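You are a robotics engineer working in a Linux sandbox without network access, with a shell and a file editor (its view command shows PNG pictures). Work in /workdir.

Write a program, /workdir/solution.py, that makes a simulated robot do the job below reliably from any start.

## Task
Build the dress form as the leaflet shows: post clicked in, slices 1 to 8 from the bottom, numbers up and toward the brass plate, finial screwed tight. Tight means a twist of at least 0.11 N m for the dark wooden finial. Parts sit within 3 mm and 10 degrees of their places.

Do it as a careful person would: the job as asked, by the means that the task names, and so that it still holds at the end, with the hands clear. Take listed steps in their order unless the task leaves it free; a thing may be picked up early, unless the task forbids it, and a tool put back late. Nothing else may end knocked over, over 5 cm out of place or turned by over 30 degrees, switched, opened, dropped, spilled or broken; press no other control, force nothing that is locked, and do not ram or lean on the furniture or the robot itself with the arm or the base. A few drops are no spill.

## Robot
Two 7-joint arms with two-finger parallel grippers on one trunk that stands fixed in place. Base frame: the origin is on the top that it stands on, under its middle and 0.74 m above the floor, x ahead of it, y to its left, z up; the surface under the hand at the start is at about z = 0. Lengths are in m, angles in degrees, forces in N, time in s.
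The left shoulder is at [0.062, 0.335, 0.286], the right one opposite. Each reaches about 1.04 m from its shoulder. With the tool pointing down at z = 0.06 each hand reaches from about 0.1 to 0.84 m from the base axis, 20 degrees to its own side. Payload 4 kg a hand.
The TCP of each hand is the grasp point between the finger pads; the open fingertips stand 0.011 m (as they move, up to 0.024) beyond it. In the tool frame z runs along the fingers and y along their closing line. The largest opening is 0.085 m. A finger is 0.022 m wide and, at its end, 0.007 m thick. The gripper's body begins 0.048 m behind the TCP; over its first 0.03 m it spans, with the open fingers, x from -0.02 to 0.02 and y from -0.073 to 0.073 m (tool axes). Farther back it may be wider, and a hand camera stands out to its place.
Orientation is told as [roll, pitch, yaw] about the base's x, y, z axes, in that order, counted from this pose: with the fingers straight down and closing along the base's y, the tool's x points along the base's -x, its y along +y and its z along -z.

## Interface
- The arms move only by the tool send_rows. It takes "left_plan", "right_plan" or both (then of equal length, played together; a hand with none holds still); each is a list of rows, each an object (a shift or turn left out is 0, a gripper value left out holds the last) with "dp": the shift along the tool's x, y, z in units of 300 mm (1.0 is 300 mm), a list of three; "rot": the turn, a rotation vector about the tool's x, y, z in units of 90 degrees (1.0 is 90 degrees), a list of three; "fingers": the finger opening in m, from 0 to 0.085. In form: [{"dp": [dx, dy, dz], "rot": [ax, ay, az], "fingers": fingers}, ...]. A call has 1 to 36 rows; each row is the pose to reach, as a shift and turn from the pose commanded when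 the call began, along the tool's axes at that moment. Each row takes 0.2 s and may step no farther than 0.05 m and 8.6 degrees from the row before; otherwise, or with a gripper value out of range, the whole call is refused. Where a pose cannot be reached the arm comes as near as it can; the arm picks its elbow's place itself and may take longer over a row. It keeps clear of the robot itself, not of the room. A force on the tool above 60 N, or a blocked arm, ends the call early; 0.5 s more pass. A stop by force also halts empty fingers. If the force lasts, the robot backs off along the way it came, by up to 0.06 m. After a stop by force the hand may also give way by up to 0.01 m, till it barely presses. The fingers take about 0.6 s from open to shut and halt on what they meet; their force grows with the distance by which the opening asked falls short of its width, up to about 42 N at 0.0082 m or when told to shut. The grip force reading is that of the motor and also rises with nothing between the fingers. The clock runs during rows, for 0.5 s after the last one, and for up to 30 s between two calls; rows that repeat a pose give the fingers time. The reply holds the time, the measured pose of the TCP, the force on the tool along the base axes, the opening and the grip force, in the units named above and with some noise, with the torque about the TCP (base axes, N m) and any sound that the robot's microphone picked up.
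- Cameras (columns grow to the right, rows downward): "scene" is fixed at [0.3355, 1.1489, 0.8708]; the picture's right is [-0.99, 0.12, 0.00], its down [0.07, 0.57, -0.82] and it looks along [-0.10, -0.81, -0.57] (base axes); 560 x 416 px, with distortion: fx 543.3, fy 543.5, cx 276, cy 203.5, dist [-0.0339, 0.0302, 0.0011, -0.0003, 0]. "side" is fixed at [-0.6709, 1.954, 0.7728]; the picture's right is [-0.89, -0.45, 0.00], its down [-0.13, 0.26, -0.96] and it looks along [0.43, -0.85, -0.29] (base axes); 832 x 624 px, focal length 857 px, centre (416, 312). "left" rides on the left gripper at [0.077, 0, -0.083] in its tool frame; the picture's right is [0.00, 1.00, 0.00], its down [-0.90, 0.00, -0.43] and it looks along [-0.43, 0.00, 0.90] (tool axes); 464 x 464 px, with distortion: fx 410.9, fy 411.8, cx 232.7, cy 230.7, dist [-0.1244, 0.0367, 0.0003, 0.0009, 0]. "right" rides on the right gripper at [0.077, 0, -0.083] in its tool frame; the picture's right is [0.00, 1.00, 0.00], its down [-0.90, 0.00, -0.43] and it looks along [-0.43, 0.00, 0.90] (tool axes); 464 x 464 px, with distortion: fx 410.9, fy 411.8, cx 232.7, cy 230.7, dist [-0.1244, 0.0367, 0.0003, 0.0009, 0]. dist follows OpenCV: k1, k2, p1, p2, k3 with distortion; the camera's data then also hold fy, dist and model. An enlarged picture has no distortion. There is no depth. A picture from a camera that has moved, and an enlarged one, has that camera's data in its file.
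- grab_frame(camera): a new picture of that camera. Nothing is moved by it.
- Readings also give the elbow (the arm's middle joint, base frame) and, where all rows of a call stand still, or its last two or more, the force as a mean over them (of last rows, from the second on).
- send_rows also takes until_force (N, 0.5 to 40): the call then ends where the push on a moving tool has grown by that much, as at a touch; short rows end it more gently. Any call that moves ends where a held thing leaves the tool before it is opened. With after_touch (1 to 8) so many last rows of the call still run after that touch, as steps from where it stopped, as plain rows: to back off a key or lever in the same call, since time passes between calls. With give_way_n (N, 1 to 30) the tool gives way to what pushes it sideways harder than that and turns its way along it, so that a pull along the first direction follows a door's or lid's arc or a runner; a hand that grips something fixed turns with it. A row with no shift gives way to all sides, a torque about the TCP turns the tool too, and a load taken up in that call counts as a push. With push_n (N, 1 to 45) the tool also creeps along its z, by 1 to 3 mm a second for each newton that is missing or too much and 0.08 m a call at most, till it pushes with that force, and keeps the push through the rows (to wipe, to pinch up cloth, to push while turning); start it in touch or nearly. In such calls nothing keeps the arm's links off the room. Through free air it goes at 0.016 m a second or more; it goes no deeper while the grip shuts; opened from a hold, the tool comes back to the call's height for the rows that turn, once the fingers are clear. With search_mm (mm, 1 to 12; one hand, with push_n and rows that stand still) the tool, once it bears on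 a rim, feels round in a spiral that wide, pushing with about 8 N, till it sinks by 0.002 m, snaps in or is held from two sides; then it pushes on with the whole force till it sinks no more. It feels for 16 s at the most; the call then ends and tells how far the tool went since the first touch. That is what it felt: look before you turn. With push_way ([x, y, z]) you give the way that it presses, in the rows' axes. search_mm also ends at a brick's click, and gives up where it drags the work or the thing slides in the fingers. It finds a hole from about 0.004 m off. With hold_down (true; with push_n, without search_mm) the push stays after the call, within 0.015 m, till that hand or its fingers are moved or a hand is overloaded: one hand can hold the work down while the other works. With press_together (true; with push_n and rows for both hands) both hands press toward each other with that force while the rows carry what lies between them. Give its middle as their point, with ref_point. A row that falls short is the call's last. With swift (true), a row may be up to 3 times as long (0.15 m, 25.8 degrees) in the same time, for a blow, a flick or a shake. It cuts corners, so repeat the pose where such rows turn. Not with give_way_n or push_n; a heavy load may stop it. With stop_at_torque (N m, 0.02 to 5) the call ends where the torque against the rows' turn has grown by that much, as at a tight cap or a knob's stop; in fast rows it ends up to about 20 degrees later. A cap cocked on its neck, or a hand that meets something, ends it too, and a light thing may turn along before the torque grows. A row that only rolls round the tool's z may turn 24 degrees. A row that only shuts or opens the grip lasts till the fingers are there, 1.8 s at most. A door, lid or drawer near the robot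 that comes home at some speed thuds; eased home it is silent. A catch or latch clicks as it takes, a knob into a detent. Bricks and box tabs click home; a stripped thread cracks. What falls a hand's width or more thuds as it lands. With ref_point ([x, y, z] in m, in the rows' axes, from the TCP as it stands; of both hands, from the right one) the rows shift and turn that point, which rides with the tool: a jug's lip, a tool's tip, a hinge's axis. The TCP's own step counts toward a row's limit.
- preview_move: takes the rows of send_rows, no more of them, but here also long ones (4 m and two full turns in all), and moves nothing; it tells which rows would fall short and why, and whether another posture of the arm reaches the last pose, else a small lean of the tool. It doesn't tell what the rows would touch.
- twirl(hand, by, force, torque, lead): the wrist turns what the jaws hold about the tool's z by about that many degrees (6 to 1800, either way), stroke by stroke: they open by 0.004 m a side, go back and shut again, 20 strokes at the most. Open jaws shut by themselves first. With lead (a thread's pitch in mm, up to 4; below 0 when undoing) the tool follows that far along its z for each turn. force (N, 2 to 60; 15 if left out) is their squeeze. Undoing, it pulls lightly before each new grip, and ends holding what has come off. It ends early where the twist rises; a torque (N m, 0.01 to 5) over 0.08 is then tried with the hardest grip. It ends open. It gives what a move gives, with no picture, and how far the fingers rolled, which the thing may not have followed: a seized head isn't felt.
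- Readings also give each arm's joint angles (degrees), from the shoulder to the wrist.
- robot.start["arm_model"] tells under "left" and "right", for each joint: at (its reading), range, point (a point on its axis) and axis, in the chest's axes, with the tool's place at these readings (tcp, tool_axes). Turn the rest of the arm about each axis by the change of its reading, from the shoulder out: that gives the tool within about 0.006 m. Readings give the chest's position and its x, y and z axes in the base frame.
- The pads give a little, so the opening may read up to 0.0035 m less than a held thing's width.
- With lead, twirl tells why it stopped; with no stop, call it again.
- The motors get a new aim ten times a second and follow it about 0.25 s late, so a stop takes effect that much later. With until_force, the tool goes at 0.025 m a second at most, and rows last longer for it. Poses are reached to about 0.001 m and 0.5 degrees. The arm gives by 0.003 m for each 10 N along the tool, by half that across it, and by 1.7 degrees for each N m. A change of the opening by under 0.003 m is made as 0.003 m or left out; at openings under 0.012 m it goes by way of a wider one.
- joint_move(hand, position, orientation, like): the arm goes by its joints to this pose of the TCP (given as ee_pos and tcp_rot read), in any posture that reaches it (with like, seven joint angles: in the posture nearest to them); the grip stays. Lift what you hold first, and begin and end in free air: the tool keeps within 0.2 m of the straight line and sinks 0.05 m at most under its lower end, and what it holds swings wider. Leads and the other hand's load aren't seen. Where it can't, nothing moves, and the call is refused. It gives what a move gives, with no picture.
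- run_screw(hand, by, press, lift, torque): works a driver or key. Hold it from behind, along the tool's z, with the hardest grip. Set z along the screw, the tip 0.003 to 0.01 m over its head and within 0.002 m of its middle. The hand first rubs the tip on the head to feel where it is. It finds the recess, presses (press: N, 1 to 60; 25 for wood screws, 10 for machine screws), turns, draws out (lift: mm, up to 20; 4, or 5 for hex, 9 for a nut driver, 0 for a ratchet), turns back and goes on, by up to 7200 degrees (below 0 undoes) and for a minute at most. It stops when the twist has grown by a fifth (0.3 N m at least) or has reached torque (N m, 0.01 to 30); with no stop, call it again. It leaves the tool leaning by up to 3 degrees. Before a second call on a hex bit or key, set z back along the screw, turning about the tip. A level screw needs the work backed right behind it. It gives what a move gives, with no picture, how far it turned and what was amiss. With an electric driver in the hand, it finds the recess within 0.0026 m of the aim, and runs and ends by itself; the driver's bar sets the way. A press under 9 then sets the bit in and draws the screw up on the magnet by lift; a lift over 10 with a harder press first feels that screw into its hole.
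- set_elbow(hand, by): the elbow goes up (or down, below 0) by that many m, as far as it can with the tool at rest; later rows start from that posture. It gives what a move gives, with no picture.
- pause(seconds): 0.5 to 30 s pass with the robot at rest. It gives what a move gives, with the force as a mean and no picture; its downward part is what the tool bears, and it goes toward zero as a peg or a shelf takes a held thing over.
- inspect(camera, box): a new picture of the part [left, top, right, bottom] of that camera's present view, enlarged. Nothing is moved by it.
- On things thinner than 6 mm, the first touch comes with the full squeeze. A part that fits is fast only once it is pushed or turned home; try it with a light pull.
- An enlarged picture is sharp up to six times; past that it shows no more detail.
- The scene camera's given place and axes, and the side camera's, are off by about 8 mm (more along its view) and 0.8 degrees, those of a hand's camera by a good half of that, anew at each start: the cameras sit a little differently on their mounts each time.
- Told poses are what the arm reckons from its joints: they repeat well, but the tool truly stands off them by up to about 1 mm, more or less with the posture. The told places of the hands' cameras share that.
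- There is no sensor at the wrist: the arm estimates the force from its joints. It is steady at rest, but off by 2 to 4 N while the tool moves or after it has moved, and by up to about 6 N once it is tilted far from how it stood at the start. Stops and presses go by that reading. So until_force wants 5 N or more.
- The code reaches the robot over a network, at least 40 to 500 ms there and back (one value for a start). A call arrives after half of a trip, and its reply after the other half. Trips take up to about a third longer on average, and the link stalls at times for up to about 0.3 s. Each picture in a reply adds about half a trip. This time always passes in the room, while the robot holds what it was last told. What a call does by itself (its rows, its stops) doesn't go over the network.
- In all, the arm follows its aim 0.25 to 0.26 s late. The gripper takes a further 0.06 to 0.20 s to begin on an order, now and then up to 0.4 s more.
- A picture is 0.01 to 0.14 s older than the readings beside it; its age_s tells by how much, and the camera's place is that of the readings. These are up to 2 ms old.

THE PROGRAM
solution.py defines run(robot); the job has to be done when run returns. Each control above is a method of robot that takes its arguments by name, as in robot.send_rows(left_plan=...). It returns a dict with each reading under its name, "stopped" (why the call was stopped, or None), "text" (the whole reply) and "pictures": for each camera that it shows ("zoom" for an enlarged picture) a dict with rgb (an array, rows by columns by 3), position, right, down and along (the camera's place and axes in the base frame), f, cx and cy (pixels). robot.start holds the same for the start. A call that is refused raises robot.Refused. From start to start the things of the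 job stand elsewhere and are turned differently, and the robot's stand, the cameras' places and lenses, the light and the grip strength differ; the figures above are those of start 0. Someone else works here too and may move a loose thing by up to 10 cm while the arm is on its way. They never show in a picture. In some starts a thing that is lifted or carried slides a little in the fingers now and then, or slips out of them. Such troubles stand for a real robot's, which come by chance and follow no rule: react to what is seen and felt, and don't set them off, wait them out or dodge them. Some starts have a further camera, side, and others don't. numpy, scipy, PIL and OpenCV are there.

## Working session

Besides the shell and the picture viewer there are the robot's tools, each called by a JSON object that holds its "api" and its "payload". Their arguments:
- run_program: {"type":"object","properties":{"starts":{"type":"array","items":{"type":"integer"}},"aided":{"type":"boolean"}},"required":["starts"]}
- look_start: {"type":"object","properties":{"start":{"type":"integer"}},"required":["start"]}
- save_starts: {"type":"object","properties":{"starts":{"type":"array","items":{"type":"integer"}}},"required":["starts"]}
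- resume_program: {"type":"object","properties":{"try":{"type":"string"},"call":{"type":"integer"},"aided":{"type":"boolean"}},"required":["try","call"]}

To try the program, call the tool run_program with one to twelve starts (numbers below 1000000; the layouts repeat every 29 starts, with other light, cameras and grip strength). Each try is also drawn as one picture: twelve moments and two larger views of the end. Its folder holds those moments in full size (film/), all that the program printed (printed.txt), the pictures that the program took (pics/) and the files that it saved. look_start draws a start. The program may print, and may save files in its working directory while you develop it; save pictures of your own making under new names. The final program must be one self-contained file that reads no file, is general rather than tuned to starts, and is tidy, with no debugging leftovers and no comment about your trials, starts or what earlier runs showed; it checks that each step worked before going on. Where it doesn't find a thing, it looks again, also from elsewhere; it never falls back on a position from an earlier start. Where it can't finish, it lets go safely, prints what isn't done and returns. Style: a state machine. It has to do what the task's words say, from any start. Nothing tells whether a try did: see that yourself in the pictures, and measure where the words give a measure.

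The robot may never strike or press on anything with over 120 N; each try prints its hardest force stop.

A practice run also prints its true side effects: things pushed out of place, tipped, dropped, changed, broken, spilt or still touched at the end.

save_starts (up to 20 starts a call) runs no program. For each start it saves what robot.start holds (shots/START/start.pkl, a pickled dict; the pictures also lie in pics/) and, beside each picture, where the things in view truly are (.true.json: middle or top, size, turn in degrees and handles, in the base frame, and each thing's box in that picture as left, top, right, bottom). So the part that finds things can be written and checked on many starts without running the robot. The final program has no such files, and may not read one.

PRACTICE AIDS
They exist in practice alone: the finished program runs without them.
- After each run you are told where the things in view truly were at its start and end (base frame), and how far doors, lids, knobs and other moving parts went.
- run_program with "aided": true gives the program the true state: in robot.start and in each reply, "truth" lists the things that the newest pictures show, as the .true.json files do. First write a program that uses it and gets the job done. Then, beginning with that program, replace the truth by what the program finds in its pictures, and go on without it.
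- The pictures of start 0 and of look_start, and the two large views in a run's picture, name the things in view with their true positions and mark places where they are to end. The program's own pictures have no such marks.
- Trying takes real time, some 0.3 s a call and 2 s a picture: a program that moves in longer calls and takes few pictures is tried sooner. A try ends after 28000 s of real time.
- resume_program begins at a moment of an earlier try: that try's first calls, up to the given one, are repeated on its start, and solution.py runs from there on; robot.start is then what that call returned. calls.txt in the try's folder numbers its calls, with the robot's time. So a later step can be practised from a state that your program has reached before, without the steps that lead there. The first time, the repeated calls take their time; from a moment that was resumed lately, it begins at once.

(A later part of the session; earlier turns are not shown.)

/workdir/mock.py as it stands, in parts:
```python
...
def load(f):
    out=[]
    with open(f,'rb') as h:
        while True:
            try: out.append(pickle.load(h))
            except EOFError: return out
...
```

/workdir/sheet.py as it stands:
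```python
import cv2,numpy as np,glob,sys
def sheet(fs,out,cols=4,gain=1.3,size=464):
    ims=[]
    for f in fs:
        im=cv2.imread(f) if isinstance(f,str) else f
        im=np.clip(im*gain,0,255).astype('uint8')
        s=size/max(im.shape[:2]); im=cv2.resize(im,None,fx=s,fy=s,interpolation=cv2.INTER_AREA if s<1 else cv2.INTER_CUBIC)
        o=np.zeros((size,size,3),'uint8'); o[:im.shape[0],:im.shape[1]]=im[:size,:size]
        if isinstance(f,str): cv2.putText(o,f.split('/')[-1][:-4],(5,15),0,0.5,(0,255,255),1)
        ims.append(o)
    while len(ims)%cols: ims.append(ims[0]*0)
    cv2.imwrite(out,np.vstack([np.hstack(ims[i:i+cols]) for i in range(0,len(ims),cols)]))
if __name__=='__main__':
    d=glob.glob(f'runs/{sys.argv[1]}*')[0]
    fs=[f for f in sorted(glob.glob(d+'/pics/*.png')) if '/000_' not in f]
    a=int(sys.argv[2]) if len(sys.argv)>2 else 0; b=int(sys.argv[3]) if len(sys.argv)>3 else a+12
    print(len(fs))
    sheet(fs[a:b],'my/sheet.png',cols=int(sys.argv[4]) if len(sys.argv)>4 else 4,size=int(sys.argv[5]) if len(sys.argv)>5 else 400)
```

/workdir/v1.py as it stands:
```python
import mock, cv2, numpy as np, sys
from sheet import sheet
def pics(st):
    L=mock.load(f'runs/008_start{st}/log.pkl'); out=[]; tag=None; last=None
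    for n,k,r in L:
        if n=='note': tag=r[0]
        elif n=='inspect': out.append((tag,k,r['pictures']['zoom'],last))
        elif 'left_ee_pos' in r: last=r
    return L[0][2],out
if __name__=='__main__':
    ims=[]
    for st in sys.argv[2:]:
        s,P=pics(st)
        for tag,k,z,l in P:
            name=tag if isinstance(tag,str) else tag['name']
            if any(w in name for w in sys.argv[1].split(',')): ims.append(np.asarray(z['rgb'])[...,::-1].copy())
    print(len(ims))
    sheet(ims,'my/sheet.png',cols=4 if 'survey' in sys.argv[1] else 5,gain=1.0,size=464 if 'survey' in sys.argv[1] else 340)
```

View /workdir/my/s1.png

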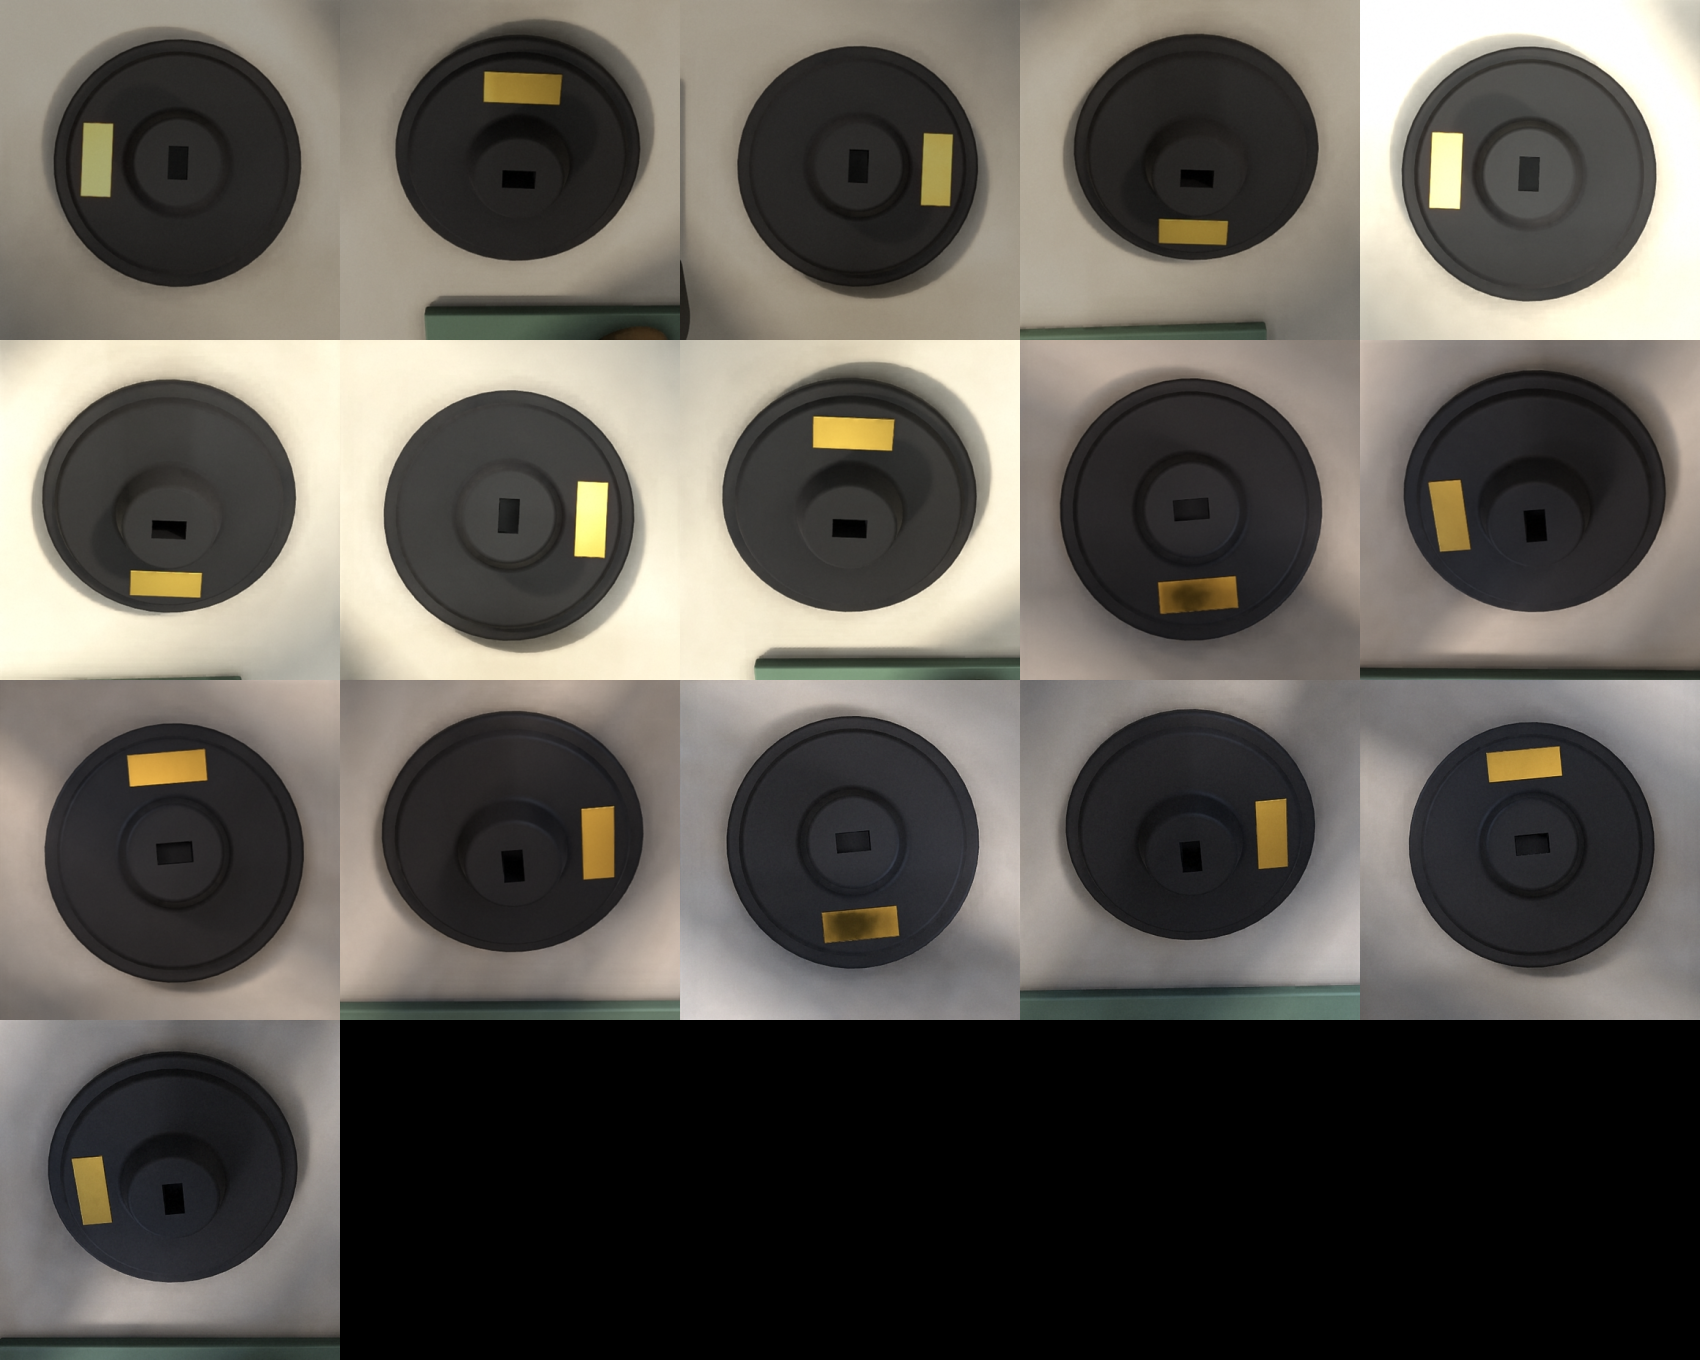

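View /workdir/my/s2.png

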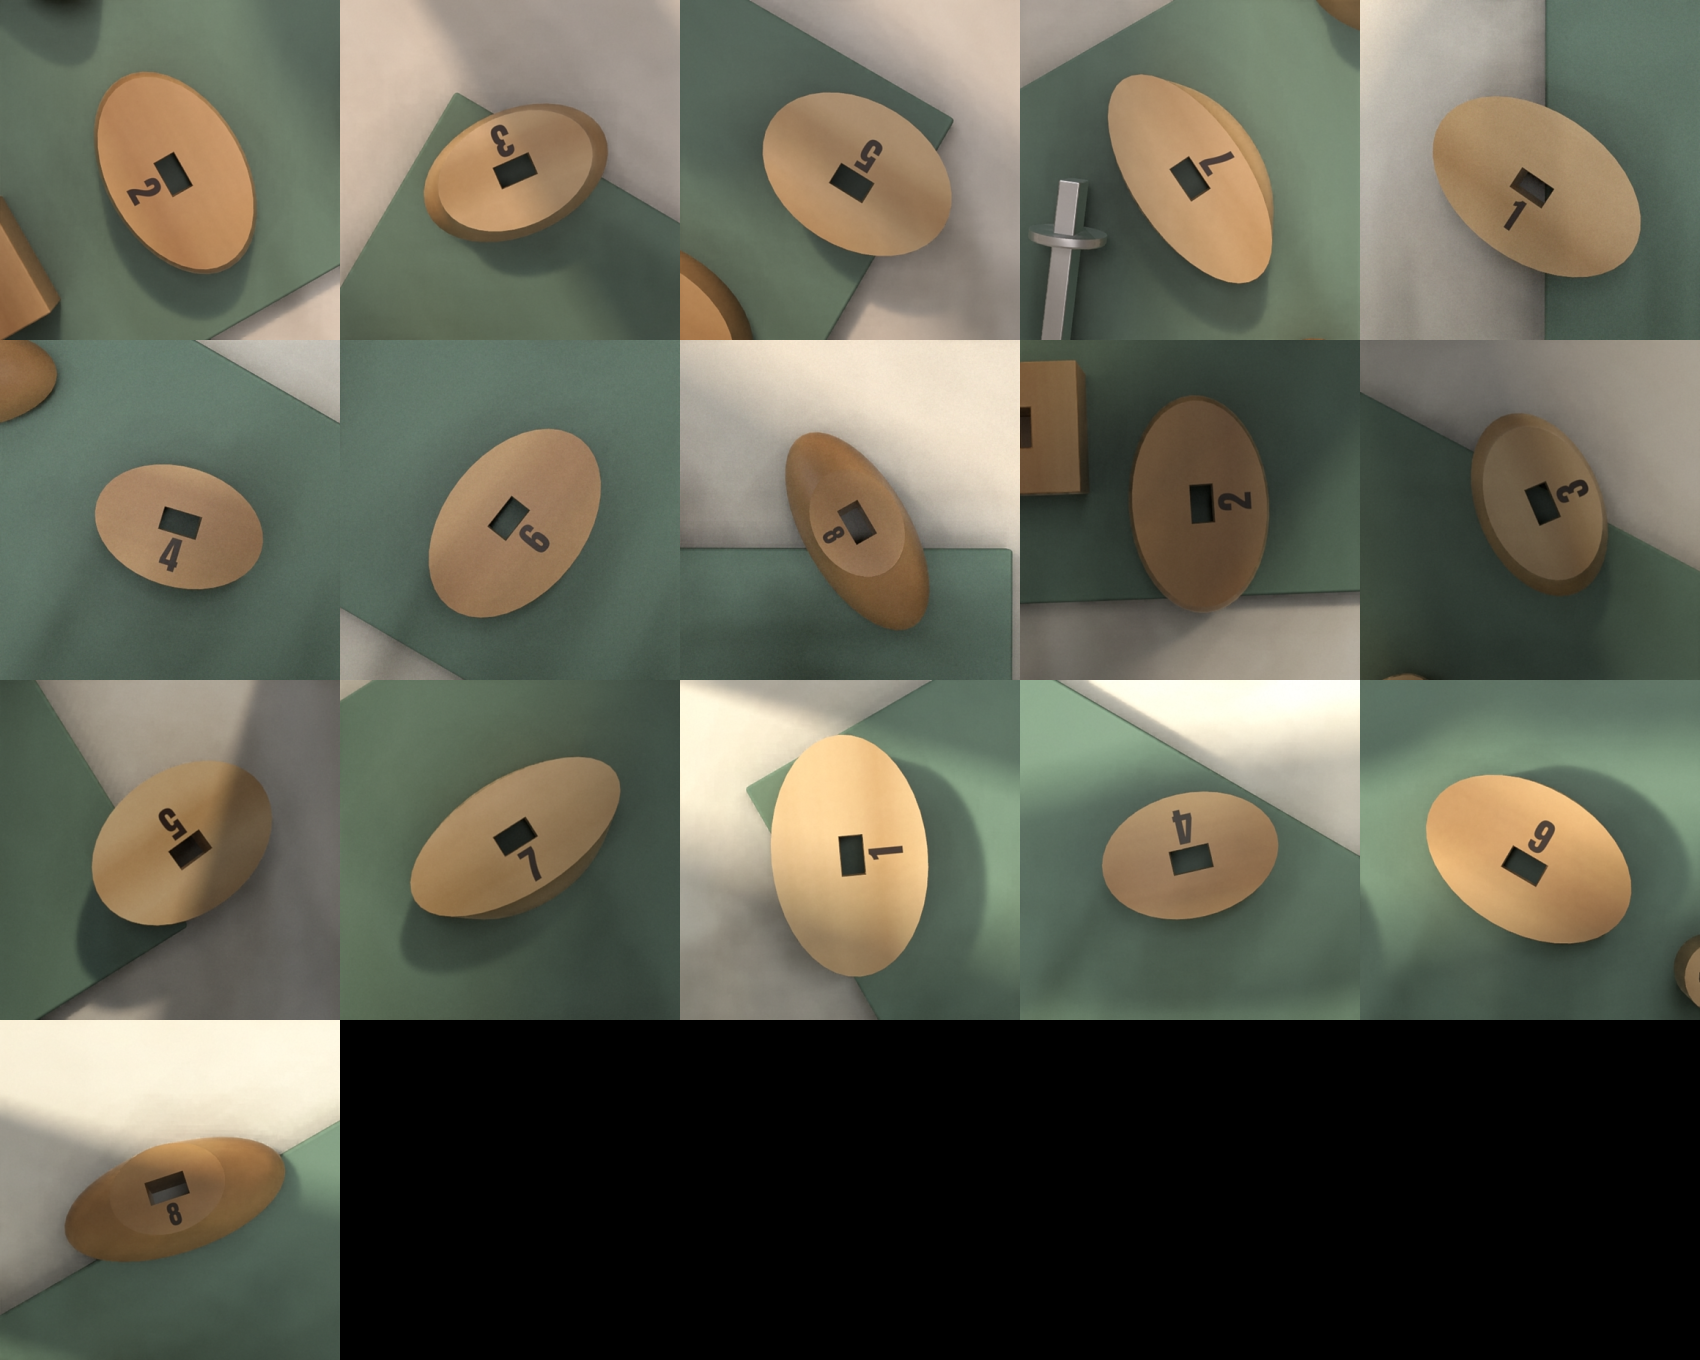

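```bash
cd /workdir && python3 - <<'EOF'
from v1 import *
ims=[]
for st in (1,3,8,9,16,17):
    s,P=pics(st)
    for tag,k,z,l in P:
        if not isinstance(tag,str) and 'slice' not in tag['name']:
            ims.append(np.asarray(z['rgb'])[...,::-1].copy())
            if st==1: print(tag)
print(len(ims))
sheet(ims,'my/s1.png',cols=9,gain=1.1,size=220)
EOF
```

```text
{'name': 'long dark sleeve', 'centre': [0.47, 0.041, 0.015], 'size': [0.03, 0.03, 0.036], 'yaw': -175.0, 'tilt': 90, 'foot_top_z': [-0.004, 0.033]}
{'name': 'long dark sleeve', 'centre': [0.47, 0.041, 0.015], 'size': [0.03, 0.03, 0.036], 'yaw': -175.0, 'tilt': 90, 'foot_top_z': [-0.004, 0.033]}
{'name': 'flat metal post', 'centre': [0.465, 0.176, 0.018], 'size': [0.03, 0.03, 0.239], 'yaw': 0.0, 'tilt': 93, 'foot_top_z': [-0.005, 0.041]}
{'name': 'short pale neck', 'centre': [0.433, -0.215, 0.017], 'size': [0.028, 0.028, 0.018], 'yaw': -169.0, 'tilt': 0, 'foot_top_z': [0.008, 0.026]}
{'name': 'short pale neck', 'centre': [0.433, -0.215, 0.017], 'size': [0.028, 0.028, 0.018], 'yaw': -169.0, 'tilt': 0, 'foot_top_z': [0.008, 0.026]}
{'name': 'brass neck disc', 'centre': [0.487, -0.169, 0.012], 'size': [0.032, 0.03, 0.008], 'yaw': -83.0, 'tilt': 0, 'foot_top_z': [0.008, 0.016]}
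{'name': 'brass neck disc', 'centre': [0.487, -0.169, 0.012], 'size': [0.032, 0.03, 0.008], 'yaw': -83.0, 'tilt': 0, 'foot_top_z': [0.008, 0.016]}
{'name': 'dark wooden finial', 'centre': [0.534, -0.284, 0.013], 'size': [0.028, 0.028, 0.034], 'yaw': 163.0, 'tilt': 73, 'foot_top_z': [-0.01, 0.037]}
53
```

View /workdir/my/s1.png

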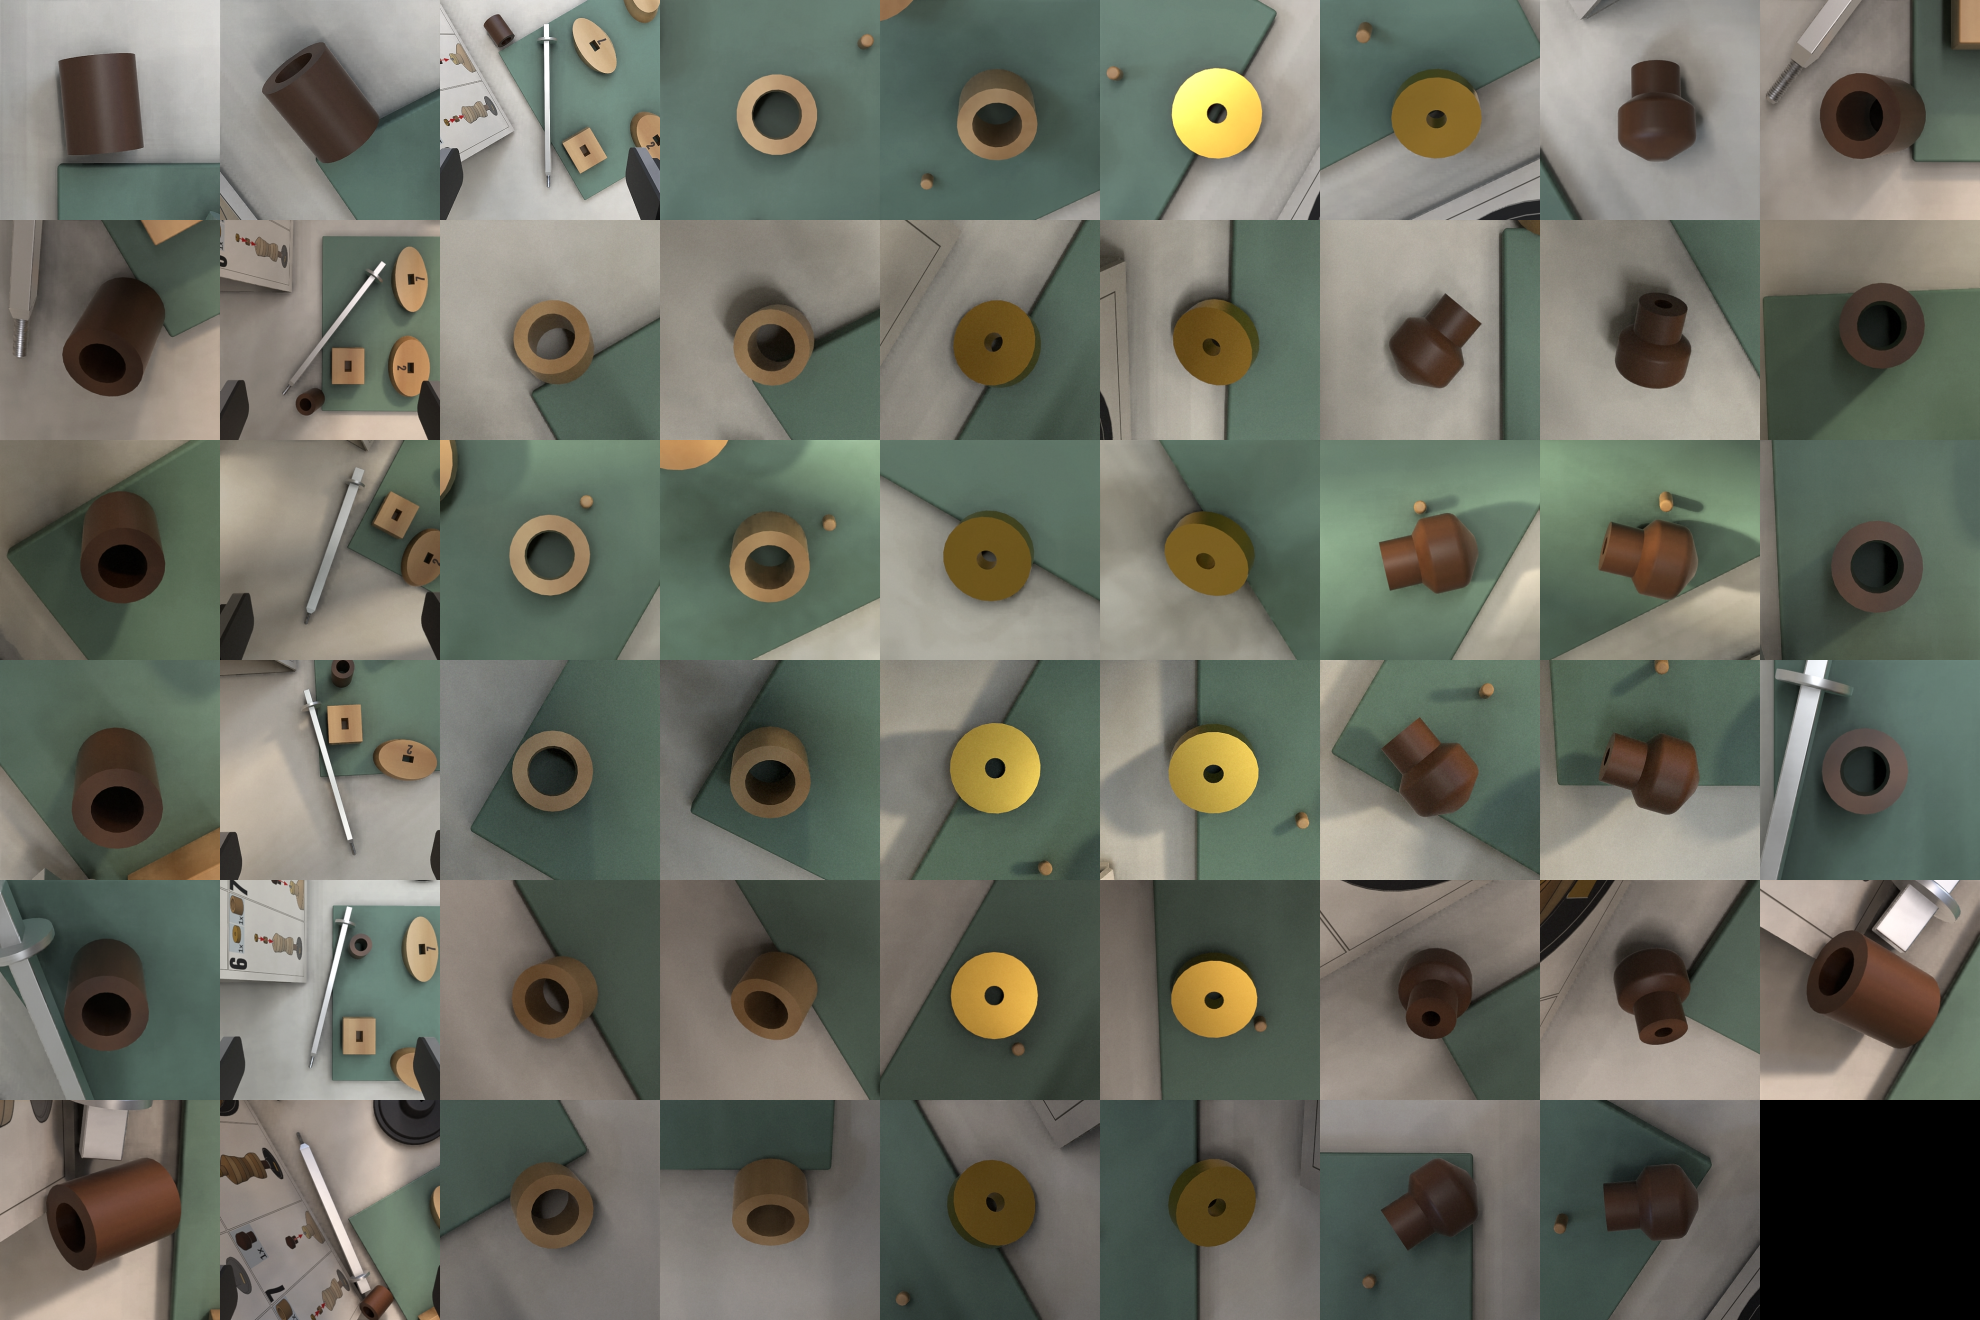

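```bash
cd /workdir && python3 - <<'EOF'
import pickle
s=pickle.load(open('shots/0/start.pkl','rb'))
print(s['arm_model']['left']['range'])
from v1 import *
s,P=pics(1)
print([ (k) for k in P[0][2].keys()])
for tag,k,z,l in P[:8]: print(tag if isinstance(tag,str) else tag['name'],k,z['f'],z['cx'],z['cy'],z['rgb'].shape,z['position'],z['along'])
print(P[5][3]['text'])
EOF
python3 sheet.py 005 0 30 6 300
```

```text
[[-175.0, 175.0], [-126.0, 126.0], [-175.0, 175.0], [2.0, 145.0], [-175.0, 175.0], [-117.0, 117.0], [-175.0, 175.0]]
['position', 'right', 'down', 'along', 'f', 'cx', 'cy', 'age_s', 'rgb']
survey {'camera': 'left', 'box': [0, 0, 464, 464]} 381.3 233.3 230.7 (464, 464, 3) [0.3783 0.4203 0.5196] [ 2.0e-04 -2.4e-03 -1.0e+00]
survey {'camera': 'left', 'box': [0, 0, 464, 464]} 381.3 233.3 230.7 (464, 464, 3) [0.3789 0.1304 0.5198] [-0.0017 -0.0012 -1.    ]
foot {'camera': 'left', 'box': [142, 140, 324, 322]} 1035.0 231.3 231.3 (464, 464, 3) [ 0.328  -0.0297  0.3541] [ 1.8e-03  6.0e-04 -1.0e+00]
foot {'camera': 'left', 'box': [114, 113, 351, 350]} 788.2 232.5 230.4 (464, 464, 3) [0.3286 0.0821 0.2488] [-0.001  -0.4301 -0.9027]
foot {'camera': 'left', 'box': [106, 102, 362, 359]} 725.6 229.8 232.4 (464, 464, 3) [ 0.3296 -0.0297  0.2546] [-0.0026 -0.0043 -1.    ]
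foot {'camera': 'left', 'box': [114, 112, 351, 349]} 788.2 232.5 232.4 (464, 464, 3) [0.3296 0.0776 0.2508] [-0.001  -0.415  -0.9098]
foot {'camera': 'left', 'box': [113, 112, 350, 349]} 787.8 234.6 232.4 (464, 464, 3) [ 0.3288 -0.1418  0.2487] [-0.0027  0.4301 -0.9028]
long dark sleeve {'camera': 'left', 'box': [158, 155, 308, 304]} 1260.9 231.1 235.7 (464, 464, 3) [0.4696 0.0413 0.2348] [ 3.e-03 -9.e-04 -1.e+00]
t: 44.7
left_ee_pos: [0.3294, 0.0646, 0.1393]
left_tcp_rot: [0.1, 50.0, 90.2]
left_force: [1.6, 0.4, -0.1]
left_torque: [0.09, 0.16, -0.31]
left_width: 0.0848
left_grasp_force: 0.2
left_joint angles: [-29.3, 42.4, -49.4, 137.8, 96.7, -18.5, -17.6]
left_elbow: [0.301, 0.474, 0.6]
right_ee_pos: [0.3602, -0.4197, 0.5403]
right_tcp_rot: [45.1, 0.2, -89.9]
right_force: [0.3, 1.8, -2.1]
right_torque: [0.16, -0.22, -0.11]
right_width: 0.0853
right_grasp_force: 0.1
right_joint angles: [-43.3, -25.3, 2.2, 98.2, -30.8, 74.6, 135.0]
right_elbow: [-0.0739, -0.2112, 0.6659]
chest position: [-0.0001, -0.0002, 0.2859]
chest axes: [[1.0, 0.0, 0.0], [0.0, 1.0, 0.0], [0.0, 0.0, 1.0]]
22
```

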